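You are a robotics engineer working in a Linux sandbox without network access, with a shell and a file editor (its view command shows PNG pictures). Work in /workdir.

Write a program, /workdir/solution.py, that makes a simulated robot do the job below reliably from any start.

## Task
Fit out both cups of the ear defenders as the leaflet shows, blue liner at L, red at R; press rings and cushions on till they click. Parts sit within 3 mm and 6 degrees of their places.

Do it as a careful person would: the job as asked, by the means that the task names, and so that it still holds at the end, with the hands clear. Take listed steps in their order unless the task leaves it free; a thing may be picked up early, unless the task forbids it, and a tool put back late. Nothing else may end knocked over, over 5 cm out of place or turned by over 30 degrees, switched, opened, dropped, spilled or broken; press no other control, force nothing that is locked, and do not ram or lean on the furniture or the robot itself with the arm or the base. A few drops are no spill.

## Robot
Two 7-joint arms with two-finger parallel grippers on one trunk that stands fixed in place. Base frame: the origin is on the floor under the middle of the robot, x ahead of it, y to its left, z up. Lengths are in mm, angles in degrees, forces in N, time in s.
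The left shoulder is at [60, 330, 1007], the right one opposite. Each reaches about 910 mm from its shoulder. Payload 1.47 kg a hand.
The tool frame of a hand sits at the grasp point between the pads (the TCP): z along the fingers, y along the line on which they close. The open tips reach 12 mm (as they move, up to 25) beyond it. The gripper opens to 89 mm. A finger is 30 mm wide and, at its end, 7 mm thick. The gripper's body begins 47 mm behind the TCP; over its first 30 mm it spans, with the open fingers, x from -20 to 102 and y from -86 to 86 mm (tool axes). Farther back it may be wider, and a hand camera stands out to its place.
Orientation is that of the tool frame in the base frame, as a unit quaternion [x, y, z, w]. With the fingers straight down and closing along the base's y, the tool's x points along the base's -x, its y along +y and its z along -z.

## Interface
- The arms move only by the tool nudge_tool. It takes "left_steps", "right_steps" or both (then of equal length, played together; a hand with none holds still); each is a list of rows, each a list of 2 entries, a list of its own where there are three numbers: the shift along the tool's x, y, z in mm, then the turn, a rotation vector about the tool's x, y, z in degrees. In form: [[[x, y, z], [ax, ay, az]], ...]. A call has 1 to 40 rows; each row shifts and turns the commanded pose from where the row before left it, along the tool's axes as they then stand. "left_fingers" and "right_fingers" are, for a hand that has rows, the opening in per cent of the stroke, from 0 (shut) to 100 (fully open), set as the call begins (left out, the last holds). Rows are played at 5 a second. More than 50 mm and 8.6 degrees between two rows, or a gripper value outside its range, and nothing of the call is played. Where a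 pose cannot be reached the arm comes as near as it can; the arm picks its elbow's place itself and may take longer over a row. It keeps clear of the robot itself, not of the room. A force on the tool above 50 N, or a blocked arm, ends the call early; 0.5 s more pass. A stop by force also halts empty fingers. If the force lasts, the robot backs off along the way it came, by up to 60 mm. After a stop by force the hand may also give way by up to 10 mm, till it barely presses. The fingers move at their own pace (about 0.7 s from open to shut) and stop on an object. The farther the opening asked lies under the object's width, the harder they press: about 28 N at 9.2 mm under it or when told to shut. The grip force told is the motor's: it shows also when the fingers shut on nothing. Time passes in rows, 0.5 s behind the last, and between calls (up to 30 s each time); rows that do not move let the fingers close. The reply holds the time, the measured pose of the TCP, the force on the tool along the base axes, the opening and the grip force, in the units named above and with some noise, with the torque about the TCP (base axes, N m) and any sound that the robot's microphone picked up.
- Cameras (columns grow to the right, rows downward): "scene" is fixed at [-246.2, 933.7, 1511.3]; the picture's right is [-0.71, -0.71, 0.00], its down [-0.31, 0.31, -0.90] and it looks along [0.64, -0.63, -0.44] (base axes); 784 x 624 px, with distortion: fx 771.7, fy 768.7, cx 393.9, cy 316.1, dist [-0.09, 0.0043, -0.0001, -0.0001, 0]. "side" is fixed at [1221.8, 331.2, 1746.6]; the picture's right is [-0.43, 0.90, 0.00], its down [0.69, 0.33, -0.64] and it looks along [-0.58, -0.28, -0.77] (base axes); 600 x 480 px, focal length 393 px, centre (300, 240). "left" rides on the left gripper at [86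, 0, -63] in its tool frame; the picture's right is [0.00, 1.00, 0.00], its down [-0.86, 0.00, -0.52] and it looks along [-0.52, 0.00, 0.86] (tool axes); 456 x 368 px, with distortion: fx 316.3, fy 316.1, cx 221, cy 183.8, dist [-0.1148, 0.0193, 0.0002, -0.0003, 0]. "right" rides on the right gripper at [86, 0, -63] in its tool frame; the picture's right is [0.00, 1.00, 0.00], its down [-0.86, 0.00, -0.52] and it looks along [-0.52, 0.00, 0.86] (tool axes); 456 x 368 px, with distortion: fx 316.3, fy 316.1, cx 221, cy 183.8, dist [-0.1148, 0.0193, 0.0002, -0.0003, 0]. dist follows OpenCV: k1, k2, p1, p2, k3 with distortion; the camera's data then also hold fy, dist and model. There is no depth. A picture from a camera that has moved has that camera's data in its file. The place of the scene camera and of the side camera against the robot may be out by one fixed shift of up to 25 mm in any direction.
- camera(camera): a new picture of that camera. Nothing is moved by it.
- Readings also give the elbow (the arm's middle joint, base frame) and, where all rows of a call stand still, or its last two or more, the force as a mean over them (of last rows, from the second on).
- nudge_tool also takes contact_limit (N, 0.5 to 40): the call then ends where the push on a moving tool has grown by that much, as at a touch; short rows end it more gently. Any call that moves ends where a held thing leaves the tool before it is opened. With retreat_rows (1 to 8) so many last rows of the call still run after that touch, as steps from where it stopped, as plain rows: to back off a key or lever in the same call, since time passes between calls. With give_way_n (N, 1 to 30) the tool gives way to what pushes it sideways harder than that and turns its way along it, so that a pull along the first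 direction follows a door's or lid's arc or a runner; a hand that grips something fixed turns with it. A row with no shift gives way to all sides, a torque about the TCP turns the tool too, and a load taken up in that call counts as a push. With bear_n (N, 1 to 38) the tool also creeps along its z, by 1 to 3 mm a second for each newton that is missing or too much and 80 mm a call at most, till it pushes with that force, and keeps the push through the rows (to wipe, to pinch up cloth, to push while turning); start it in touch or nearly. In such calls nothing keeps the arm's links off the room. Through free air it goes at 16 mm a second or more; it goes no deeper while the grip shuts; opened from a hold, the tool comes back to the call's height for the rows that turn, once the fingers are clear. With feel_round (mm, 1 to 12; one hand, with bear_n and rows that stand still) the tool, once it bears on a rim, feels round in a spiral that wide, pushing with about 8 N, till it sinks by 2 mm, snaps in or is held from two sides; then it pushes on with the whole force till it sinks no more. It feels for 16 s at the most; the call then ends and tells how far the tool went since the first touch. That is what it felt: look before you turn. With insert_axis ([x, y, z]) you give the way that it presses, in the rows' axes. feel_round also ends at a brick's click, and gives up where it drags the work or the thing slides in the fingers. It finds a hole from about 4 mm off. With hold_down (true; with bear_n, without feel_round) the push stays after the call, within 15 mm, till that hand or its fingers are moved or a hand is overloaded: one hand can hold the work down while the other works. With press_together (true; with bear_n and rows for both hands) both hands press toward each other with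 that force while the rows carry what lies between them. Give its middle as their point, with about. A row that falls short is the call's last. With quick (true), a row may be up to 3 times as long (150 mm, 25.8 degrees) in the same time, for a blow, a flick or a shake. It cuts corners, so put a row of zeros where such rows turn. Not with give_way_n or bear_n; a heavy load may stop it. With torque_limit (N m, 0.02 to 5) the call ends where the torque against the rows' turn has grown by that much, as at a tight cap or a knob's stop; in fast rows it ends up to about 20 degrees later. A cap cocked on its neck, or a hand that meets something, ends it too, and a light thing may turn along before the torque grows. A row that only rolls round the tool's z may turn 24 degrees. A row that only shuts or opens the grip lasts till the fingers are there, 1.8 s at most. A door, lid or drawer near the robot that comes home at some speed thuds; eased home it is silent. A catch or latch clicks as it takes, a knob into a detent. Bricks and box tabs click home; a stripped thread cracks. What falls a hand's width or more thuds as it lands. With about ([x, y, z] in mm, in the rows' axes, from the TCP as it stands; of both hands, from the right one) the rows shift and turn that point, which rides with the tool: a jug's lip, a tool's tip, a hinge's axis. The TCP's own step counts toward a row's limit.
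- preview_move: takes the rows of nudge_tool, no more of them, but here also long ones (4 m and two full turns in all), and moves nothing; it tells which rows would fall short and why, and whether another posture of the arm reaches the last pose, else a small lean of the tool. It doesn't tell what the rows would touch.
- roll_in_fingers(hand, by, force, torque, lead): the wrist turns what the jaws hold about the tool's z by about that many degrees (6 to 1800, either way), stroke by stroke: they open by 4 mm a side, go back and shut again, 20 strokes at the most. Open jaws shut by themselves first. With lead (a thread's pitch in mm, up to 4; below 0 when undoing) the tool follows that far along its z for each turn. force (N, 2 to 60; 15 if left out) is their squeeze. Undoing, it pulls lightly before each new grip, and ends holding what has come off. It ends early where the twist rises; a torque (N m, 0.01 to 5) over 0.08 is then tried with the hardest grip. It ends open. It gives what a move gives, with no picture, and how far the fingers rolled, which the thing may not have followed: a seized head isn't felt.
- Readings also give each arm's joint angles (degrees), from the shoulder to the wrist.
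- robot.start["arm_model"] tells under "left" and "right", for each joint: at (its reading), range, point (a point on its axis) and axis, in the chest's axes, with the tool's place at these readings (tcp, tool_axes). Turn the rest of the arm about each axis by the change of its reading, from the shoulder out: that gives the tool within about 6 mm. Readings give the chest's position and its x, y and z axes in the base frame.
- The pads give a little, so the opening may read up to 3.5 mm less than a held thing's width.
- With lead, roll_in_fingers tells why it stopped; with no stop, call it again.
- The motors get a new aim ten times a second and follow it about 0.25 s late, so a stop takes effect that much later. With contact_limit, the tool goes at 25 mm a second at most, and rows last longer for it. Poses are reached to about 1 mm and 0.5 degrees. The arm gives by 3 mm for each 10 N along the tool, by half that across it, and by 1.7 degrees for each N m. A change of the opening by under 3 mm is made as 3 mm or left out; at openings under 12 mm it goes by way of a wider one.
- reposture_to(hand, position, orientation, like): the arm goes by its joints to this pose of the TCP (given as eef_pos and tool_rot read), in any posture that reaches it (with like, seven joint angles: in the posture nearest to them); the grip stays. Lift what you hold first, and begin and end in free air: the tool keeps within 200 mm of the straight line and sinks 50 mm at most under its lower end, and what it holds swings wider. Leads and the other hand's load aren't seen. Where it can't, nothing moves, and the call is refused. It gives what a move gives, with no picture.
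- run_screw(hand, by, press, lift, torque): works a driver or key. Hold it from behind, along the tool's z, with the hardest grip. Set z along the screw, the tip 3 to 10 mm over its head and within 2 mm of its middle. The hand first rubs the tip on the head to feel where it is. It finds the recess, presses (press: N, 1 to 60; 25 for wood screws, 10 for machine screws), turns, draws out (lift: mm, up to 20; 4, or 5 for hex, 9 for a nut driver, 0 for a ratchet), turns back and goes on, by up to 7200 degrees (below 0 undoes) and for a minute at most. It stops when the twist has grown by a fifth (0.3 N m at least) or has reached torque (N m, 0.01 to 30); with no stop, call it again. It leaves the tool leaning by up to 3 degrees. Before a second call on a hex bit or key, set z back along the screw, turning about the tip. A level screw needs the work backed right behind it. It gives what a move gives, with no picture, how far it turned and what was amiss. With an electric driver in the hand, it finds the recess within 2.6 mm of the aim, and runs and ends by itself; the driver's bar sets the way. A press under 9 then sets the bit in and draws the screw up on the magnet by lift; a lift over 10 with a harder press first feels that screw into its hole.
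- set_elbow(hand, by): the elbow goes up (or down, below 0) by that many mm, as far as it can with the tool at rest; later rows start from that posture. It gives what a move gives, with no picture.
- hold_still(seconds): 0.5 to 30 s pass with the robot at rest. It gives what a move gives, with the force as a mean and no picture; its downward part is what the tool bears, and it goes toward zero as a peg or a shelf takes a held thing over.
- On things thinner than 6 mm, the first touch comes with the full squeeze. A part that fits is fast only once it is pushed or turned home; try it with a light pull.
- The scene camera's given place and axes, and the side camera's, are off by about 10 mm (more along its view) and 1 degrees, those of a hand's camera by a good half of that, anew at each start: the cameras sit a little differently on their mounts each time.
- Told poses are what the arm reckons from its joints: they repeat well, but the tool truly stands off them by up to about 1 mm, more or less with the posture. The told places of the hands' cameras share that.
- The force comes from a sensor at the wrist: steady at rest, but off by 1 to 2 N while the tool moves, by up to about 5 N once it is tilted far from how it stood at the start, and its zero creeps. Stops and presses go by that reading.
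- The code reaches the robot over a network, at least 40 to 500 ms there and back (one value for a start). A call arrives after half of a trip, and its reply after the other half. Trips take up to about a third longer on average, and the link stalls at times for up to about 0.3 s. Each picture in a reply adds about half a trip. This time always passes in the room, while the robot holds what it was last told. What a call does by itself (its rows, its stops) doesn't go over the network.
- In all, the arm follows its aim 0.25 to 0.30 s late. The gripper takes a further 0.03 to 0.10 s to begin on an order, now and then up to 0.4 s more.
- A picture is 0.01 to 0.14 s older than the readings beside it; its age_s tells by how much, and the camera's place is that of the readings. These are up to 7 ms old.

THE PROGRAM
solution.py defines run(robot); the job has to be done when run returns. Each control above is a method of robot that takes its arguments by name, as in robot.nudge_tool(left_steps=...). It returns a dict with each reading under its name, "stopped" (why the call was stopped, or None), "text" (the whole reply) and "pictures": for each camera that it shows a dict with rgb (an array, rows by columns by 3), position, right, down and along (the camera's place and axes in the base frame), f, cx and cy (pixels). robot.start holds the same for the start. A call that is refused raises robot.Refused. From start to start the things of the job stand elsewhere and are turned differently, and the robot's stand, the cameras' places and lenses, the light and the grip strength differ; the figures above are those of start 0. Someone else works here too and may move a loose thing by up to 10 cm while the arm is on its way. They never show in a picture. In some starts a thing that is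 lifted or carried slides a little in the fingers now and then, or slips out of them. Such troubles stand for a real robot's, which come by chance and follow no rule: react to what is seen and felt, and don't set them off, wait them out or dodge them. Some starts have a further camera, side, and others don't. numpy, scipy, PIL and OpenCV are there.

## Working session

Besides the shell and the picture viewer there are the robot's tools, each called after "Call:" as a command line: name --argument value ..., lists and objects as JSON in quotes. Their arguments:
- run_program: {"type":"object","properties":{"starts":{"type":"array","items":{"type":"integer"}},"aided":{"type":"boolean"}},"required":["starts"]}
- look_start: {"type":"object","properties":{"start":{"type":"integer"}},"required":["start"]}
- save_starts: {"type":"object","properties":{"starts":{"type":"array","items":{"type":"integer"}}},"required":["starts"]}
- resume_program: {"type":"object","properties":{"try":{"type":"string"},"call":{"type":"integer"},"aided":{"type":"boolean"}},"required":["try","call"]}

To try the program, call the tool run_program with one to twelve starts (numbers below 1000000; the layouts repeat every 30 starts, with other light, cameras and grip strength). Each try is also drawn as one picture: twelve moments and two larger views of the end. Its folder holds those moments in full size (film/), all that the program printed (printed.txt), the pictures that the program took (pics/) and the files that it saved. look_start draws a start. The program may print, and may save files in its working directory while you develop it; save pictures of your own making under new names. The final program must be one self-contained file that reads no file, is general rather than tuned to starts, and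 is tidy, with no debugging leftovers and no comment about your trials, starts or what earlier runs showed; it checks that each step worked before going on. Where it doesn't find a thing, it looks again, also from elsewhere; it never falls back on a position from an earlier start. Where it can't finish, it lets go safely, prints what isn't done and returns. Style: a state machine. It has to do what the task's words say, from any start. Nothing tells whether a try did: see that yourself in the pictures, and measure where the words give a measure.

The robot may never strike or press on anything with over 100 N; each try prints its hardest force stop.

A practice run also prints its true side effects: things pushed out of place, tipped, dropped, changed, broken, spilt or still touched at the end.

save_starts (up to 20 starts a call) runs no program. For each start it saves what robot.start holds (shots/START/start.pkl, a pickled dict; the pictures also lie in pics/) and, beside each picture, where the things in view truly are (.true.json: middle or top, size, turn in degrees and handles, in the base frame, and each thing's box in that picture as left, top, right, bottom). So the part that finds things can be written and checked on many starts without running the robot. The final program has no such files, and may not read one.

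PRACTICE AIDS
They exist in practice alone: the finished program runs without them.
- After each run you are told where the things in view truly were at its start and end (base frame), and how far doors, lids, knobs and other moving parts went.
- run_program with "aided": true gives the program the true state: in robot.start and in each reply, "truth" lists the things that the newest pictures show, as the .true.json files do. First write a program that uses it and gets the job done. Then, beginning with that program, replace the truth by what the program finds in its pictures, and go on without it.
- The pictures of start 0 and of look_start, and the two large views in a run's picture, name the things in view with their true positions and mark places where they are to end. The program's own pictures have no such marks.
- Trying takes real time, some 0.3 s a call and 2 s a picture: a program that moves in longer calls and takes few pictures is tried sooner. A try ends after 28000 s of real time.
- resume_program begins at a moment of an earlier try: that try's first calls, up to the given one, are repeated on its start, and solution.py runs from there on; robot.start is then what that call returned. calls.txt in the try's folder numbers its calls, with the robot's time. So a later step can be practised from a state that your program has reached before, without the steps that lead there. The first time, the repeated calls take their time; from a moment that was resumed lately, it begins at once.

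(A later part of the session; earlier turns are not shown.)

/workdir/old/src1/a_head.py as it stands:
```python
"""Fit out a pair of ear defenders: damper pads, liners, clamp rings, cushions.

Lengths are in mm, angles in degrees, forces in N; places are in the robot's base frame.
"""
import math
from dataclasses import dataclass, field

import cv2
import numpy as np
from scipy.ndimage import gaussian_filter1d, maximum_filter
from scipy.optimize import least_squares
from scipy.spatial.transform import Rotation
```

```bash
cd /workdir; ls; wc -l src/*.py; cat src/a_head.py src/b_geom.py src/c_things.py
```

```text
dbg.py
dev.py
ed.py
exp1.py
exp2.py
g1.pkl
g1.py
g2.py
geo.py
ih.py
kin.py
lg.sh
lib0.py
mk.sh
mont.py
old
pics
reach.py
res.py
runs
shots
sm.sh
solution.py
src
start0
t1.py
t10.py
t11.py
t12.py
t13.py
t14.py
t15.py
t2.py
t3.py
t4.py
t5.py
t6.py
t7.py
t8.py
t9.py
tools_topview.py
truth_all.txt
view
vw.py
x1.py
x2.py
   18 src/a_head.py
  117 src/b_geom.py
  103 src/c_things.py
  305 src/d_vision.py
  194 src/e_hand.py
  109 src/f_plan.py
  463 src/g_job.py
 1309 total
"""Fit out a pair of ear defenders: damper pads, liners, clamp rings, cushions.

The class Job is the state machine: each of its states is a method that gives the next one.
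Lengths are in mm, angles in degrees, forces in N; places are in the robot's base frame.
"""
import heapq
import itertools
import math
from collections import Counter
from contextlib import suppress
from dataclasses import dataclass

import cv2
import numpy as np
from scipy import ndimage
from scipy.optimize import least_squares
from scipy.spatial.transform import Rotation

# ---------------------------------------------------------------- geometry

UP = np.array([0.0, 0.0, 1.0])


def wrap(angle, period=360.0):
    return (angle + period / 2) % period - period / 2


def turn(axis, angle):
    return Rotation.from_euler(axis, angle, degrees=True).as_matrix()


def spin(vector):
    return Rotation.from_rotvec(np.radians(vector)).as_matrix()


def spin_of(matrix):
    return np.degrees(Rotation.from_matrix(matrix).as_rotvec())


class Pose:
    """A rigid frame: its origin p, and its axes as the columns of R."""

    def __init__(self, p=(0, 0, 0), R=None):
        self.p = np.array(p, float)
        self.R = np.eye(3) if R is None else np.array(R, float)

    @staticmethod
    def level(x, y, z, yaw):
        return Pose((x, y, z), turn("z", yaw))

    def __matmul__(self, other):
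        return Pose(self.p + self.R @ other.p, self.R @ other.R)

    def __call__(self, points):
        return np.asarray(points, float) @ self.R.T + self.p

    def inverse(self):
        return Pose(-self.R.T @ self.p, self.R.T)

    def shifted(self, shift):
        return Pose(self.p + shift, self.R)

    def changed(self, change):
        """Shifted along (first three numbers) and turned about (last three) its own axes."""
        return self @ Pose(change[:3], spin(change[3:]))

    def facing(self, heading):
        """The same pose of a two-ended thing, with its x toward the heading."""
        if abs(wrap(self.yaw - heading)) <= 90:
            return self
        return Pose(self.p, self.R @ turn("z", 180))

    @property
    def yaw(self):
        return math.degrees(math.atan2(self.R[1, 0], self.R[0, 0]))

    @property
    def tilt(self):
        return math.degrees(math.acos(min(1.0, self.R[2, 2])))


def apart(a, b):
    return float(np.linalg.norm(np.asarray(a)[:2] - np.asarray(b)[:2]))


def loop(points, height, wall=0.0, rounding=0.0):
    """An edge that runs anticlockwise round a body.

    Its rows hold x, y, z, the outward normal's x and y, the depth of the wall under the edge and
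    the radius to which the edge is rounded.
    """
    along = np.gradient(points, axis=0)
    along /= np.linalg.norm(along, axis=1)[:, None]
    ones = np.ones(len(points))
    return np.column_stack([points, height * ones, along[:, 1], -along[:, 0], wall * ones, rounding * ones])


def oval(half_length, half_width, height, count=72, power=2.4, hole=False, **profile):
    """The outline that cups and parts share: a superellipse, long along x."""
    t = (np.arange(-1, count + 1) + 0.5) * 2 * np.pi / count * (-1 if hole else 1)
    ray = np.column_stack([np.cos(t), np.sin(t)])
    ray /= (np.abs(ray) ** power).sum(axis=1, keepdims=True) ** (1 / power)
    return loop(ray * [half_length, half_width], height, **profile)[1:-1]


def arc(radius, height, first=0.0, last=345.0, count=24, **profile):
    t = np.radians(np.linspace(first, last, count))
    return loop(radius * np.column_stack([np.cos(t), np.sin(t)]), height, **profile)


def moved(edge, x, y, z=0.0):
    return edge + [x, y, z, 0, 0, 0, 0]


class Room:
    """How far places on the table are from the nearest of some areas and lines."""

    CORNER, SIZE = np.array([300.0, -800.0]), (900, 1600)

    def __init__(self, areas, lines=()):
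        free = np.ones(self.SIZE, np.uint8)
        for area in areas:
            cv2.fillPoly(free, [self.cells(area)[:, ::-1]], 0)
        for line in lines:
            cv2.polylines(free, [self.cells(line)[:, ::-1]], True, 0, 5)
        self.distance = cv2.distanceTransform(free, cv2.DIST_L2, 5)

    def cells(self, points):
        return np.clip(np.rint(points[..., :2] - self.CORNER), 0, np.subtract(self.SIZE, 1)).astype(np.int32)

    def __call__(self, points):
        cells = self.cells(points)
        return self.distance[cells[..., 0], cells[..., 1]]


# ---------------------------------------------------------------- the things of the job

TABLE = 750.0                    # height of the table's top; the heights below are over it
TRAY_FLOOR, TRAY_RIM = 4.0, 11.0
CUP_RIM, BAND_TOP = 36.0, 26.0
HIGHEST = 59.0                   # a finished cup

# The defenders' frame has its origin in their middle and its x from the band toward the cups.
CUP_X, CUP_Y, TAG_X, BAND_X, BAND_RADIUS = 40.0, 66.0, -32.0, -41.0, 63.5

# Colours are told against the table's wood, as logarithms: red to green, blue to green, brightness.
TAG_COLOURS = {"L": (-0.6, 1.15, -0.2), "R": (0.6, 0.63, -0.2)}
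TAG = arc(7.5, BAND_TOP)[:, :3]


class Shape:
    """What a thing shows from above, in its own frame (origin in the middle of its foot).

    Its colour is read on the face's points; least is the likeness that a find has to reach.
    """

    def __init__(self, edges, least, face=(), colour=None):
        self.edges, self.least, self.colour = np.vstack(edges), least, colour
        self.face = np.vstack(face)[:, :3] if len(face) else None
        self.level = float(self.edges[0, 2])

    def narrowed(self, factor):
        """The same thing squashed across."""
        edges = self.edges * [1, factor, 1, factor, 1, 1, 1]
        edges[:, 3:5] /= np.linalg.norm(edges[:, 3:5], axis=1)[:, None]
        return Shape([edges], self.least, [self.face * [1, factor, 1]], self.colour)


def liner_shape(colour):
    return Shape([oval(38.7, 27.6, 10, wall=10)], 0.55, [oval(35, 24, 10, 36), oval(27, 19, 10, 36)], colour)


PAD_SHAPE = Shape([oval(38.9, 28, 16, wall=16)], 0.75,
                  [oval(35, 24, 16, 24), oval(25, 16, 16, 24), oval(12, 7, 16, 24)], (-0.26, 0.72, -0.2))
RING_SHAPE = Shape([oval(43, 32.1, 10.8), oval(28.6, 17.7, 15.7, 48, hole=True)], 0.7,
                   [oval(39, 28, 11, 36), oval(36, 25, 11, 36)], (-0.21, 0.63, 0.45))
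CUSHION_SHAPE = Shape([oval(44.7, 33.6, 11, rounding=9.5), oval(26.6, 15.6, 9, 48, hole=True, rounding=11)], 0.5,
                      [oval(40, 29, 17, 36), oval(33, 22, 17, 36)], (-0.21, 0.65, -0.9))
CUP = Shape([oval(43.3, 32.3, CUP_RIM), oval(40.2, 29.2, CUP_RIM - 0.7, 48, hole=True)], 0.5)
TRAY = Shape([oval(110, 110, TRAY_RIM - 1, 120, power=20, wall=10)], 0.55,
             [oval(100, 100, TRAY_FLOOR, power=20)], (-0.38, 0.78, 0.25))


@dataclass(frozen=True, eq=False)
class Kind:
    """A kind of part, and how it is handled."""
    name: str
    shape: Shape
    length: float
    width: float
    height: float
    seat: float                  # height of its foot when it is home
    hold: float                  # height of the finger tips over its foot in the grip
    squeeze: float               # how far the opening asked lies under its width
    clicks: bool = False         # it has a hole, is pressed beside that, and clicks home

    @property
    def outline(self):
        return oval(self.length / 2, self.width / 2, self.height, 36)[:, :3]


PAD = Kind("damper pad", PAD_SHAPE, 78, 56, 16, seat=4, hold=5, squeeze=14)
BLUE_LINER = Kind("blue liner", liner_shape((-0.78, 1.3, -0.55)), 78, 56, 10, seat=20, hold=2.5, squeeze=11)
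RED_LINER = Kind("red liner", liner_shape((0.83, 0.58, -0.55)), 78, 56, 10, seat=20, hold=2.5, squeeze=11)
RING = Kind("clamp ring", RING_SHAPE, 86, 64, 15.5, seat=30.2, hold=3, squeeze=10, clicks=True)
CUSHION = Kind("cushion", CUSHION_SHAPE, 90, 68, 18, seat=41, hold=4, squeeze=12, clicks=True)
KINDS = (PAD, BLUE_LINER, RED_LINER, RING, CUSHION)

# The leaflet's steps, in its order.
STEPS = ((PAD, "L"), (PAD, "R"), (BLUE_LINER, "L"), (RED_LINER, "R"),
         (RING, "L"), (RING, "R"), (CUSHION, "L"), (CUSHION, "R"))


def cup_top(kind):
    """What a cup shows from above when that kind of part was the last to go in."""
    return Shape([moved(kind.shape.edges, 0, 0, kind.seat)], 0.5) if kind and kind.clicks else CUP


def defenders_shape(tops):
    """tops tells the cups' shapes by their side: 1 (toward the frame's y) or -1."""
    band = (arc(BAND_RADIUS + 4.5, BAND_TOP, 98, 262, 40, wall=BAND_TOP),
            arc(BAND_RADIUS - 4.5, BAND_TOP, 262, 98, 40, wall=BAND_TOP))
    return Shape([moved(top.edges, CUP_X, side * CUP_Y) for side, top in tops.items()]
                 + [moved(arc(9.5, BAND_TOP), TAG_X, side * CUP_Y) for side in tops]
                 + [moved(edge, BAND_X, 0) for edge in band], 0.5)


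def defenders_areas():
    """The areas that the defenders cover, as outlines at their heights."""
    band = np.vstack([arc(BAND_RADIUS + 5, BAND_TOP, 90, 270, 16), arc(BAND_RADIUS - 5, BAND_TOP, 270, 90, 10)])
    yoke = np.array([(5, 41), (-17, 41), (-38, 38), (-56, 12), (-88, 12)], float)
    yoke = loop(np.vstack([yoke, yoke[::-1] * [1, -1]]), BAND_TOP)
    areas = [moved(band, BAND_X, 0)]
    for side in (1, -1):
        areas += [moved(outline, CUP_X, side * CUP_Y) for outline in (yoke, oval(44, 33, CUP_RIM, 20))]
    return [area[:, :3] for area in areas]
```

```bash
cd /workdir; cat src/d_vision.py
```

```text
# ---------------------------------------------------------------- seeing

WOOD = np.array([0.33, -0.75, 4.25])     # the table's usual tint, for pictures that show none of it
COLOUR_SPREAD = (0.35, 0.4, 0.9)
FACE_SPREAD = (0.25, 0.3, 0.5)

# How far a guess may be off: along, and about, the thing's x, y and z.
LEVEL = (3, 3, 0, 0, 0, 3)
NEARLY_LEVEL = (3, 3, 2, 1, 1, 5)
SLID = (3, 0, 0, 0, 0, 0)
IN_FINGERS = (3, 0.5, 2, 0, 3, 0)
FREE = (3, 3, 3, 4, 4, 4)


def finger_length(opening):
    """How far the tips reach beyond the TCP: the fingers swing on links."""
    return math.sqrt(55.0 ** 2 - (opening / 2 - 8.9) ** 2) - 30.2


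def camera_pose(picture):
    axes = np.column_stack([picture["right"], picture["down"], picture["along"]])
    return Pose(picture["position"], Rotation.from_matrix(axes).as_matrix())


class View:
    """A picture of a hand's camera, with the pose and opening that the hand had."""

    def __init__(self, picture, tool, opening, mount):
        self.picture, self.tool, self.opening = picture, tool, opening
        self.rgb = np.asarray(picture["rgb"], np.float32)
        root = np.sqrt(cv2.GaussianBlur(self.rgb, (0, 0), 0.7) + 6)
        r, g, b = np.moveaxis(root, 2, 0)
        # Colour counts for more than brightness, so that shadows give weak edges.
        self.tones = np.dstack([(r + g + b) / 3, 1.5 * (r - g), (r + g) / 2 - b]).astype(np.float32)
        slope = np.linalg.norm(np.gradient(self.tones, axis=1), axis=2)
        self.grain = max(0.02, float(np.median(slope)))
        logs = np.log(self.rgb + 4)
        r, g, b = np.moveaxis(logs, 2, 0)
        self.tints = np.dstack([r - g, b - g, logs.mean(axis=2)])
        wood = (r - b > 0.55) & (r - g > -0.05) & (r - g < 0.7)
        self.tints -= np.median(self.tints[wood], axis=0) if wood.sum() > 500 else WOOD
        self.set_mount(mount)

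    def set_mount(self, mount):
        self.camera = self.tool @ mount
        self.clear = np.full(self.rgb.shape[:2], 255, np.uint8)
        tip, inner = finger_length(self.opening), self.opening / 2
        for side in (-1, 1):
            corners = [(x, side * y, z) for x in (-17, 17)
                       for y, z in ((inner - 1.5, tip + 2), (inner + 10, tip + 2),
                                    (inner - 1.5, tip - 55), (inner + 26, tip - 55))]
            self.hide(self.tool(corners))
        self.clear[:3] = self.clear[-3:] = self.clear[:, :3] = self.clear[:, -3:] = 0

    def hide(self, points):
        """Leave out of account what lies behind these points."""
        cv2.fillConvexPoly(self.clear, cv2.convexHull(self.pixels(points).astype(np.int32)), 0)

    def pixels(self, points, camera=None):
        camera, lens = camera or self.camera, self.picture
        local = (points - camera.p) @ camera.R
        depth = np.maximum(local[..., 2], 1.0)
        x, y = local[..., 0] / depth, local[..., 1] / depth
        k1, k2, p1, p2, k3 = lens.get("dist", np.zeros(5))
        r2 = np.minimum(x * x + y * y, 2.0)
        gain = 1 + r2 * (k1 + r2 * (k2 + r2 * k3))
        x, y = (x * gain + 2 * p1 * x * y + p2 * (r2 + 2 * x * x),
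                y * gain + 2 * p2 * x * y + p1 * (r2 + 2 * y * y))
        return np.stack([lens["f"] * x + lens["cx"], lens.get("fy", lens["f"]) * y + lens["cy"]], -1)

    @staticmethod
    def read(image, pixels, how=cv2.INTER_LINEAR):
        grid = np.clip(pixels, -1000, 5000).astype(np.float32)
        if grid.ndim == 2:
            return View.read(image, grid[None], how)[0]
        return cv2.remap(image, grid[..., 0], grid[..., 1], how, borderMode=cv2.BORDER_REPLICATE)

    def shows(self, pixels):
        return self.read(self.clear, pixels, cv2.INTER_NEAREST) > 0

    def share_in_sight(self, points):
        return float(self.shows(self.pixels(points)).mean())

    def colour_share(self, points, colour):
        """How evenly the points are coloured, from 0 to 1; 0 unless it is in about that colour."""
        pixels = self.pixels(points)
        tints = self.read(self.tints, pixels)[self.shows(pixels)]
        if len(tints) < 5:
            return 0.0
        middle = np.median(tints, axis=0)
        if np.linalg.norm((middle - colour) / COLOUR_SPREAD) > 1:
            return 0.0
        return float(np.mean(np.linalg.norm((tints - middle) / FACE_SPREAD, axis=1) < 1))

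    def ground(self, height):
        """The level frame, at that height over the table, in the middle of the picture, and the
        reach of the picture from there."""
        along = self.camera.R[:, 2]
        distance = (TABLE + height - self.camera.p[2]) / along[2]
        return Pose.level(*(self.camera.p + distance * along), self.tool.yaw), (0.6 * distance, 0.7 * distance)

    def plan(self, plane, half_size, step):
        """Pixels of a grid on the plane's x and y, and the grid's two scales."""
        xs, ys = (np.arange(-round(h / step), round(h / step) + 1) * step for h in half_size)
        grid = np.stack(np.meshgrid(xs, ys, [0.0], indexing="ij"), -1)[:, :, 0]
        return self.pixels(plane(grid)), xs, ys

    def search(self, thing, around, reach, swing, step):
        """Poses within `reach` and `swing` of `around` whose outline runs along edges.

        Gives (score, pose), the best first.
        """
        radius = np.linalg.norm(thing.edges[:, :2], axis=1).max()
        yaws = np.linspace(-swing, swing, 2 * math.ceil(math.radians(swing) * radius / (3 * step)) + 1)
        eye = around.inverse()(self.camera.p)
        nearer = (eye[2] - thing.level) / (eye[2] - thing.edges[:, 2:3])
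        turns = [turn("z", yaw)[:2, :2] for yaw in yaws]
        cells = np.rint([eye[:2] + (thing.edges[:, :2] @ R.T - eye[:2]) * nearer for R in turns] / np.array(step))
        half = int(np.abs(cells).max()) + 1
        pixels, xs, ys = self.plan(around @ Pose(UP * thing.level), np.add(reach, half * step), step)
        per_cell = float(np.median(np.linalg.norm(np.diff(pixels, axis=0), axis=2)))
        tones = self.tones if per_cell < 1.5 else cv2.GaussianBlur(self.tones, (0, 0), per_cell / 3)
        plan, seen = self.read(tones, pixels), self.shows(pixels).astype(np.float32)
        gx, gy = np.gradient(plan, axis=(0, 1))
        strength = (gx * gx + gy * gy).sum(2) + (4 * self.grain * max(1.0, per_cell) ** 0.5) ** 2
        fields = [seen * (gx * gx - gy * gy).sum(2) / strength, seen * 2 * (gx * gy).sum(2) / strength]
        fields = [cv2.GaussianBlur(f, (0, 0), 0.6) for f in fields]
        scores = []
        for R, places in zip(turns, cells.astype(int) + half):
            nx, ny = (thing.edges[:, 3:5] @ R.T).T
            sums = []
            for image, weight in zip(fields + [seen], (nx * nx - ny * ny, 2 * nx * ny, 1.0)):
                kernel = np.zeros((2 * half + 1, 2 * half + 1), np.float32)
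                np.add.at(kernel, tuple(places.T), weight)
                sums.append(cv2.matchTemplate(image, kernel, cv2.TM_CCORR))
            scores.append((sums[0] + sums[1]) / np.maximum(sums[2], 0.6 * len(nx)))
        best, which = np.max(scores, axis=0), np.argmax(scores, axis=0)
        peaks = np.argwhere((best == ndimage.maximum_filter(best, int(6 / step) | 1)) & (best > 0.15))
        return best_first([(float(best[i, j]), around @ Pose.level(xs[i + half], ys[j + half], 0, yaws[which[i, j]]))
                           for i, j in peaks])

    def contours(self, thing, pose):
        """Where the thing's edges show from here, and again with the foot of each wall in sight."""
        points, (wall, rounding) = thing.edges[:, :3], thing.edges[:, 5:].T[..., None]
        outward = np.column_stack([thing.edges[:, 3:5], np.zeros(len(points))])
        ray = pose.inverse()(self.camera.p) - points
        slant = np.arctan2((ray * outward).sum(axis=1), ray[:, 2])[:, None]
        points = points + rounding * (outward * (np.cos(slant) - 1) - UP * np.sin(slant))
        return np.stack([points, points - UP * wall * (slant > 0)])

    def trace(self, thing, pose, reach):
        """The picture's edges within `reach` pixels of the outline.

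        Gives the outline's points that found one, the edges' pixels and normals, and how many
        points were in sight.
        """
        points = self.contours(thing, pose)
        count = points.shape[1]
        forward = np.column_stack([-thing.edges[:, 4], thing.edges[:, 3], np.zeros(count)])
        pixels = self.pixels(pose(points)).reshape(-1, 2)
        along = self.pixels(pose(points + forward)).reshape(-1, 2) - pixels
        along /= np.linalg.norm(along, axis=1)[:, None] + 1e-9
        across = np.column_stack([along[:, 1], -along[:, 0]])
        offsets = np.arange(-reach - 1.5, reach + 1.6, 0.25)
        lines = pixels[:, None] + across[:, None] * offsets[:, None]
        profile = sum(self.read(self.tones, lines + k * along[:, None], cv2.INTER_CUBIC)
                      for k in (-2, -1, 0, 1, 2)) / 5
        slope = 4 * np.linalg.norm(ndimage.gaussian_filter1d(profile, 2, axis=1, order=1), axis=2)
        is_peak = (slope == ndimage.maximum_filter(slope, (1, 5))) & (np.abs(offsets) <= reach)
        is_peak &= slope > 2 * self.grain
        merit = is_peak * np.sqrt(slope) * np.exp(-0.5 * (offsets / reach) ** 2)
        edges = pixels + across * offsets[merit.argmax(axis=1)][:, None]
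        merit = merit.max(axis=1).reshape(2, count)
        seen = self.shows(lines).all(axis=1).reshape(2, count).all(axis=0)
        hits = (merit.argmax(axis=0) * count + np.arange(count))[seen & merit.any(axis=0)]
        return points.reshape(-1, 3)[hits], edges[hits], across[hits], int(seen.sum())

    def misses(self, traced, pose, camera=None):
        points, edges, across, _ = traced
        return ((self.pixels(pose(points), camera) - edges) * across).sum(axis=1)

    def fit(self, thing, guess, slack, reaches=(4, 2.5, 2)):
        """The pose that lays the outline on the edges, and the share of it that they bear out.

        slack tells how far off the guess may be in each of its six freedoms (0: not at all).
        """
        slack = np.array(slack, float)
        change = np.zeros(6)
        for reach in reaches:
            traced = self.trace(thing, guess.changed(change * slack), reach)
            if len(traced[0]) < 15:
                return guess, 0.0

            def errors(x):
                return np.r_[soften(self.misses(traced, guess.changed(x * slack)), reach / 4), x]

            change = least_squares(errors, change, max_nfev=12, method="lm", diff_step=None).x
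        pose = guess.changed(change * slack)
        good = np.sum(np.abs(self.misses(traced, pose)) < 1.0)
        return pose, float(good / max(traced[3], 0.5 * len(thing.edges)))

    def likeness(self, thing, pose, share):
        return share * (1.0 if thing.colour is None else self.colour_share(pose(thing.face), thing.colour))

    def find(self, thing, planes, reach, swing, step, slack, tries=6, least=None):
        """Such things near one of the planes, as (merit, pose), the best first.

        The merit runs from 0, for the poorest likeness that passes, to 1.
        """
        least = least or thing.least
        guesses = [(self.likeness(thing, pose, score), pose) for plane in planes
                   for score, pose in self.search(thing, plane, reach, swing, step)[:40]]
        fits = [self.fit(thing, pose, slack) for score, pose in best_first(guesses)[:tries] if score > 0.18]
        found = [((self.likeness(thing, pose, share) - least) / (1 - least), pose) for pose, share in fits]
        return distinct([item for item in found if item[0] > 0])

    def find_near(self, thing, guesses, reach, slack):
        """The pose of a thing that is expected within `reach` and a few degrees of a guess, or None."""
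        found = self.find(thing, guesses, (reach, reach), 9, 0.8, slack, 4, least=0.5)
        return found[0][1] if found else None

    def parts(self, heights=(2,)):
        """All parts that lie flat in the picture, as (kind, pose)."""
        planes, reach = [self.ground(height)[0] for height in heights], self.ground(0)[1]
        found = [(merit, pose, kind) for kind in KINDS for merit, pose in self.find(
            kind.shape, planes, reach, 90, max(1.0, reach[0] / 150), NEARLY_LEVEL, 6 * len(planes))]
        return [(kind, pose) for _, pose, kind in distinct(found)]

    def patches(self, thing, count=3):
        """The places on the table where the picture has most of the thing's colour."""
        plane, reach = self.ground(20)
        pixels, xs, ys = self.plan(plane, reach, 3.0)
        alike = np.linalg.norm((self.read(self.tints, pixels) - thing.colour) / COLOUR_SPREAD, axis=2) < 0.6
        share = ndimage.uniform_filter((alike & self.shows(pixels)).astype(float), 21)
        peaks = np.argwhere((share == ndimage.maximum_filter(share, 15)) & (share > 0.25))
        found = distinct([(share[i, j], plane @ Pose((xs[i], ys[j], 0))) for i, j in peaks])
        return [pose.p for _, pose in found[:count]]

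    def tray(self, heights=(0,)):
        """The pose of the tray that shows best, or None."""
        planes, reach = [self.ground(height)[0] for height in heights], self.ground(0)[1]
        found = self.find(TRAY, planes, reach, 45, 2.0, LEVEL)
        return found[0][1] if found else None

    def tags(self, defenders):
        """The side, 1 or -1, of each lettered tag that shows on the defenders."""
        return {letter: side for letter, colour in TAG_COLOURS.items() for side in (1, -1)
                if self.colour_share(defenders(TAG + [TAG_X, side * CUP_Y, 0]), colour) > 0}

    def agreement(self, thing, pose):
        """How much of the thing's outline, as far as it is in sight, lies close to edges."""
        traced = self.trace(thing, pose, 3.5)
        return (np.sum(np.abs(self.misses(traced, pose)) < 3) + 1) / (traced[3] + 1)

    def confirm(self, thing, expected, others):
        """The first of the poses that the picture bears out nearly as well as any, or None."""
        poses = [pose for pose in (expected, *others) if pose]
        shares = [self.likeness(thing, pose, self.agreement(thing, pose)) for pose in poses]
        return next((pose for pose, share in zip(poses, shares) if share > max(0.5, max(shares) - 0.15)), None)


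def best_first(found):
    return sorted(found, key=lambda item: -item[0])


def distinct(found):
    """Of finds that begin with a merit and a pose, the best at each place."""
    kept = []
    for item in best_first(found):
        if all(apart(item[1].p, other[1].p) > 35 for other in kept):
            kept.append(item)
    return kept


def soften(misses, scale):
    """Residuals whose squares grow only as a logarithm, so that stray edges pull little."""
    return np.sign(misses) * np.sqrt(2 * np.log1p((misses / scale) ** 2))


def solve_mount(mount, sightings):
    """Where the camera truly sits on the hand, from things seen in several pictures.

    sightings holds (view, number of the thing, its pose there, its traced outline).
    Gives the mount and the share of the outlines that agree with it.
    """
    views = list(dict.fromkeys(view for view, *_ in sightings))
    first = {number: pose for _, number, pose, _ in reversed(sightings)}
    numbers = list(first)

    def misses(x):
        fixed = mount.changed(x[:6] * (6, 6, 6, 0.8, 0.8, 0.8))
        wobble = x[6:6 + 3 * len(views)].reshape(-1, 3) * 0.25
        moves = x[6 + 3 * len(views):].reshape(-1, 3) * 10
        cameras = {view: (view.tool @ fixed).shifted(w) for view, w in zip(views, wobble)}
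        poses = {n: first[n] @ Pose.level(dx, dy, 0, yaw) for n, (dx, dy, yaw) in zip(numbers, moves)}
        return fixed, [view.misses(traced, poses[n], cameras[view]) for view, n, _, traced in sightings]

    x = np.zeros(6 + 3 * len(views) + 3 * len(numbers))
    for scale in (8.0, 2.0, 0.6):
        x = least_squares(lambda x: np.r_[0.3 * soften(np.concatenate(misses(x)[1]), scale), x * min(1, 1 / scale)],
                          x, max_nfev=10).x
    fixed, left = misses(x)
    return fixed, float(np.mean([np.median(np.abs(m)) < 0.7 for m in left]))
```

```bash
cd /workdir; cat src/e_hand.py src/f_plan.py
```

```text
# ---------------------------------------------------------------- moving

FINGER_HALF_WIDTH = 15.0
STROKE = 88.8
LEANS = (20, 25, 30, 35, 40, 45)     # the fingers lean outward no more than the reach needs
SPARE_REACH = 15.0
CLEAR = TABLE + HIGHEST + 12         # empty fingers travel above this height
STILL = [[0.0, 0.0, 0.0], [0.0, 0.0, 0.0]]


def hand_axes(heading, lean):
    """Fingers down, the camera's side toward the heading, and leaning that way."""
    return turn("z", heading) @ turn("x", 180) @ turn("y", lean)


def corner(opening):
    """The lowest corner of leaning fingers, midway between them, in the tool's frame."""
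    return np.array([-FINGER_HALF_WIDTH, 0.0, finger_length(opening)])


def tips_at(point, heading, lean, opening):
    axes = hand_axes(heading, lean)
    return Pose(point - axes @ corner(opening), axes)


class Hand:
    """One arm with its gripper and camera."""

    def __init__(self, robot, side):
        self.robot, self.side, self.reply = robot, side, robot.start
        self.told_mount = self.pose.inverse() @ camera_pose(robot.start["pictures"][side])
        self.mount = self.told_mount
        self.snaps = 0
        model = robot.start["arm_model"][side]
        joints = np.array(model["point"])
        self.shoulder = joints[1] + robot.start["chest position"]
        self.span = np.linalg.norm(joints[3] - joints[1]) + np.linalg.norm(joints[4] - joints[3])
        fingers, to_tool = np.array(model["tool_axes"])[2], model["tcp"] - joints[4]
        self.wrist_length = abs(to_tool @ fingers)
        self.wrist_offset = np.linalg.norm(np.cross(to_tool, fingers))
        self.roll_sense = math.copysign(1.0, model["axis"][6][2])
        self.outward = math.copysign(1.0, self.shoulder[1])
        self.rest_pose = Pose(self.shoulder + [420, 0, 10], hand_axes(0, LEANS[0]))

    def read(self, name):
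        return self.reply[f"{self.side}_{name}"]

    @property
    def pose(self):
        return Pose(self.read("eef_pos"), Rotation.from_quat(self.read("tool_rot")).as_matrix())

    @property
    def opening(self):
        return float(np.clip(self.read("opening"), 0.0, STROKE))

    @property
    def tips(self):
        return self.pose(corner(self.opening))

    @property
    def holds(self):
        return self.read("grasp_force") > 0.8 and self.opening > 5

    @property
    def wound_up(self):
        """Whether upper arm or forearm have rolled so far that the arm may run into its stops."""
        joints = self.read("joint angles")
        return abs(joints[2]) > 60 or abs(joints[4]) > 75

    def spare_reach(self, tips, heading, lean):
        """How far the arm is from full stretch with its finger tips at these points."""
        heading, lean = np.radians(heading), math.radians(lean)
        ahead = np.stack([np.cos(heading), np.sin(heading), 0 * heading], -1)
        fingers = math.sin(lean) * ahead - math.cos(lean) * UP
        across = math.cos(lean) * ahead + math.sin(lean) * UP
        wrist = tips + FINGER_HALF_WIDTH * across - (self.wrist_length + 20) * fingers - self.shoulder
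        along = (wrist * fingers).sum(-1)
        aside = np.sqrt((wrist * wrist).sum(-1) - along * along) - self.wrist_offset
        return self.span - np.hypot(along, aside)

    def lean_for(self, *places, leans=LEANS):
        """The least lean at which the arm can work at all of these poses and above them, or None."""
        for lean in leans:
            if all(self.spare_reach(place.p + UP * rise, place.yaw, lean) > SPARE_REACH
                   for place in places for rise in (0, 70)):
                return lean
        return None

    def eye_on(self, point, distance, heading=0.0):
        """The pose from which the camera has the point in the middle of its picture."""
        for lean in LEANS:
            axes = hand_axes(heading, lean)
            pose = Pose(point - axes @ self.mount((0, 0, distance)), axes)
            if self.spare_reach(pose(corner(50)), heading, lean) > SPARE_REACH:
                break
        return pose

    def play(self, rows, opening=None, **options):
        order = {f"{self.side}_steps": rows, **options}
        if opening is not None:
            order[f"{self.side}_fingers"] = float(np.clip(100 * opening / STROKE, 0, 100))
        self.reply = self.robot.nudge_tool(**order)
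        self.snaps += "snap" in str(self.reply.get("heard"))
        return self.reply["stopped"]

    def move(self, *goals, pace=35.0, opening=None, **options):
        """Go through the poses in straight lines; gives the reason if the move was stopped."""
        rows, here = [], self.pose
        for goal in goals:
            shift, swing = goal.p - here.p, spin_of(here.R.T @ goal.R)
            count = max(1, math.ceil(np.linalg.norm(shift) / pace), math.ceil(np.linalg.norm(swing) / 7))
            for i in range(count):
                axes = here.R @ spin(swing * i / count)
                rows.append([(axes.T @ shift / count).tolist(), (swing / count).tolist()])
            here = goal
        rows += [STILL] * 2
        for i in range(0, len(rows), 40):
            if self.play(rows[i:i + 40], opening, **options):
                break
        return self.reply["stopped"]

    def is_at(self, goal, within):
        off = self.pose.inverse() @ goal
        return np.linalg.norm(off.p) <= within and np.linalg.norm(spin_of(off.R)) < 0.5 + within / 2

    def go(self, *goals, within=3.0, **options):
        """Move, and make up for what is left over; tells whether the hand got there."""
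        goal = goals[-1]
        stopped = self.move(*goals, **options)
        if not stopped and not self.is_at(goal, within) and self.is_at(goal, 15):
            stopped = self.move(goal, pace=10)
        return not stopped and self.is_at(goal, within + 1)

    def rise_to(self, height, pace=20.0):
        """Lift the finger tips straight up to that height, unless they are above it."""
        for _ in range(3):
            if height - self.tips[2] < 3 or not self.move(self.pose.shifted(UP * (height - self.tips[2])), pace=pace):
                break

    def cross(self, goal, **options):
        """Travel above everything to a pose in free air; tells whether the hand got there."""
        self.rise_to(CLEAR)
        if self.go(goal, **options):
            return True
        self.rest()
        return self.go(goal, **options)

    def sink(self, depth, force=4.0, pace=4.0):
        """Go straight down by up to depth; tells whether something pushed back on the way."""
        return bool(self.move(self.pose.shifted(-UP * depth), pace=pace, contact_limit=force))

    def bear(self, force):
        """Push straight down with that force, from a touch."""
        self.play([STILL] * 12, bear_n=force, insert_axis=(self.pose.R.T @ -UP).tolist())

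    def come_down(self, goal, opening):
        """Travel to above a pose and lower the hand to it with care; tells whether it got there."""
        rise = max(0.0, CLEAR - goal(corner(opening))[2])
        return (self.cross(goal.shifted(UP * rise), opening=opening, within=1.5)
                and not self.sink(self.pose.p[2] - goal.p[2], pace=5))

    def grip(self, opening):
        self.play([STILL] * 3, opening)

    def turn_out(self):
        """Roll the hand half round, so that its camera is on the far side, and take it to its rest."""
        way = -math.copysign(1.0, self.read("joint angles")[6]) * self.roll_sense
        start = self.pose
        halfway = [start.p[0], *(start.p[1:] + self.rest_pose.p[1:]) / 2]
        self.go(Pose(halfway, hand_axes(start.yaw + 90 * way, 0)), self.rest_pose)
        self.rest()

    def rest(self):
        """Withdraw to in front of the shoulder, and there unwind the arm if it needs it."""
        if not self.is_at(self.rest_pose, 5):
            self.rise_to(CLEAR + 30)
            self.go(self.rest_pose)
        if self.wound_up or not self.is_at(self.rest_pose, 5):
            straight = np.multiply(self.read("joint angles"), [0, 1, 0, 1, 0, 0, 0]) + [0, 0, 0, 0, 0, 30, 0]
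            self.reply = self.robot.reposture_to(
                hand=self.side, position=self.rest_pose.p.tolist(),
                orientation=Rotation.from_matrix(self.rest_pose.R).as_quat().tolist(), like=straight.tolist())

    def look(self):
        picture = self.robot.camera(camera=self.side)["pictures"][self.side]
        # The camera's axes are told more finely than the tool's.
        tool = Pose(self.pose.p, camera_pose(picture).R @ self.told_mount.R.T)
        return View(picture, tool, self.opening, self.mount)

    def look_at(self, point, distance, heading=0.0, opening=STROKE):
        self.cross(self.eye_on(point, distance, heading), opening=opening)
        return self.look()


# ---------------------------------------------------------------- planning

def on_table(x, y):
    return np.array([x, y, TABLE])


def stand_offs(room, kind, part):
    """How far from the part's two sides the fingers can come down; None if one has no room."""
    offs = []
    for side in (1, -1):
        for off in (8, 6, 4, 3, 2):
            finger = [(x, side * (kind.width / 2 + off + 4), 0) for x in (-8, 0, 8, 16, 24)]
            if room(part(finger)).min() > 5:
                offs.append(off)
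                break
    return offs if len(offs) == 2 else None


class SlidePlanner:
    """Plans how to slide the defenders by their band till they face the robot, within both arms' reach.

    It works on a grid of the poses (x, y, heading) round the present one.
    """

    SHIFTS = (np.arange(-260, 41, 10.0), np.arange(-160, 161, 10.0), np.arange(-132, 133, 6.0))
    GRIPS = (-63, -42, -21, 0, 21, 42, 63)       # round the band from its crown
    GRIP_HEIGHT = TRAY_RIM + 2

    def __init__(self, hands, defenders, room, edge):
        self.hands, self.room, self.edge = hands, room, edge
        self.start = tuple(int(np.abs(shifts).argmin()) for shifts in self.SHIFTS)
        dx, dy, dyaw = np.meshgrid(*self.SHIFTS, indexing="ij")
        self.x, self.y, self.yaw = defenders.p[0] + dx, defenders.p[1] + dy, defenders.yaw + dyaw
        self.effort = np.hypot(np.hypot(dx, dy), dyaw)

    def placed(self, x, y, z):
        """Where a point of the defenders is in each of the grid's poses."""
        cos, sin = np.cos(np.radians(self.yaw)), np.sin(np.radians(self.yaw))
        return np.stack([self.x + cos * x - sin * y, self.y + sin * x + cos * y, 0 * cos + TABLE + z], -1)

    def awkwardness(self, lean, spare, heading):
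        """By how much the cups lie too far for that lean, and the defenders are turned too much."""
        least = np.min([hand.spare_reach(self.placed(CUP_X, side * CUP_Y, z), self.yaw, lean)
                        for hand in self.hands for side in (1, -1) for z in (CUP_RIM, CUP_RIM + 70)], axis=0)
        return np.maximum(spare - least, 0) + np.maximum(np.abs(wrap(self.yaw)) - heading, 0)

    def is_needed(self):
        return self.awkwardness(30, SPARE_REACH + 3, 25)[self.start] > 0

    def clearance(self):
        """How far the defenders keep from other things and from hanging over the table's edge."""
        least = np.inf
        for x, y, _ in np.vstack(defenders_areas()):
            points = self.placed(x, y, 0)
            overhang = 40 if x < BAND_X - 10 else 0
            least = np.minimum(least, np.minimum(self.room(points), points[..., 0] - self.edge + overhang))
        return least

    def grips(self):
        """All ways to hold the band: hand, grip in the defenders' frame, lean, and where it serves."""
        for hand, angle, flip, lean in itertools.product(self.hands, self.GRIPS, (90, -90), (12, 30)):
            grip = Pose.level(BAND_X, 0, self.GRIP_HEIGHT, angle) @ Pose.level(-BAND_RADIUS, 0, 0, flip)
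            grip = grip @ Pose((-12, 0, 0))
            tips, heading = self.placed(*grip.p), self.yaw + grip.yaw
            arm = tips - hand.shoulder
            twist = np.abs(wrap(heading - np.degrees(np.arctan2(arm[..., 1], arm[..., 0]))))
            serves = (twist < (105 if lean < 20 else 55)) & (np.abs(wrap(heading)) < 110)
            for rise in (0, CLEAR - TABLE):
                serves &= hand.spare_reach(tips + UP * rise, heading, lean) > SPARE_REACH
            if serves[self.start]:
                yield hand, grip, lean, serves, twist

    def plan(self):
        """The hand, grip and lean, and the defenders' poses on the way; None if nothing is to be won."""
        clearance = self.clearance()
        free = clearance >= min(6.0, clearance[self.start])
        cost = self.awkwardness(20, SPARE_REACH + 8, 6) + 0.03 * self.effort + 0.7 * np.maximum(16 - clearance, 0)
        best = cost[self.start] - 3, None
        for hand, grip, lean, serves, twist in self.grips():
            regions = ndimage.label(free & serves, np.ones((3, 3, 3)))[0]
            allowed = regions == regions[self.start]
            total = np.where(allowed, cost + 0.02 * (twist + twist[self.start] + lean), np.inf)
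            if total.min() < best[0]:
                best = total.min(), (hand, grip, lean, allowed, np.unravel_index(total.argmin(), total.shape))
        if best[1] is None:
            return None
        hand, grip, lean, allowed, goal = best[1]
        cells = self.way(goal, np.where(allowed, 1 + 0.5 * np.maximum(16 - clearance, 0), np.inf))
        return hand, grip, lean, [Pose.level(self.x[c], self.y[c], TABLE, self.yaw[c]) for c in cells]

    def way(self, goal, toll):
        """The cheapest chain of cells from the start to the goal, given what each costs to enter."""
        steps = np.array(list(np.ndindex(3, 3, 3))) - 1
        queue, came_from = [(0.0, self.start, None)], {}
        while goal not in came_from:
            spent, cell, before = heapq.heappop(queue)
            if cell in came_from:
                continue
            came_from[cell] = before
            for step in steps[((steps + cell >= 0) & (steps + cell < toll.shape)).all(axis=1)]:
                after = tuple(step + cell)
                if after not in came_from and np.isfinite(toll[after]):
                    heapq.heappush(queue, (spent + toll[after] * math.hypot(*step), after, cell))
        cells = [goal]
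        while came_from[cells[-1]] != self.start:
            cells.append(came_from[cells[-1]])
        return cells[::-1]
```

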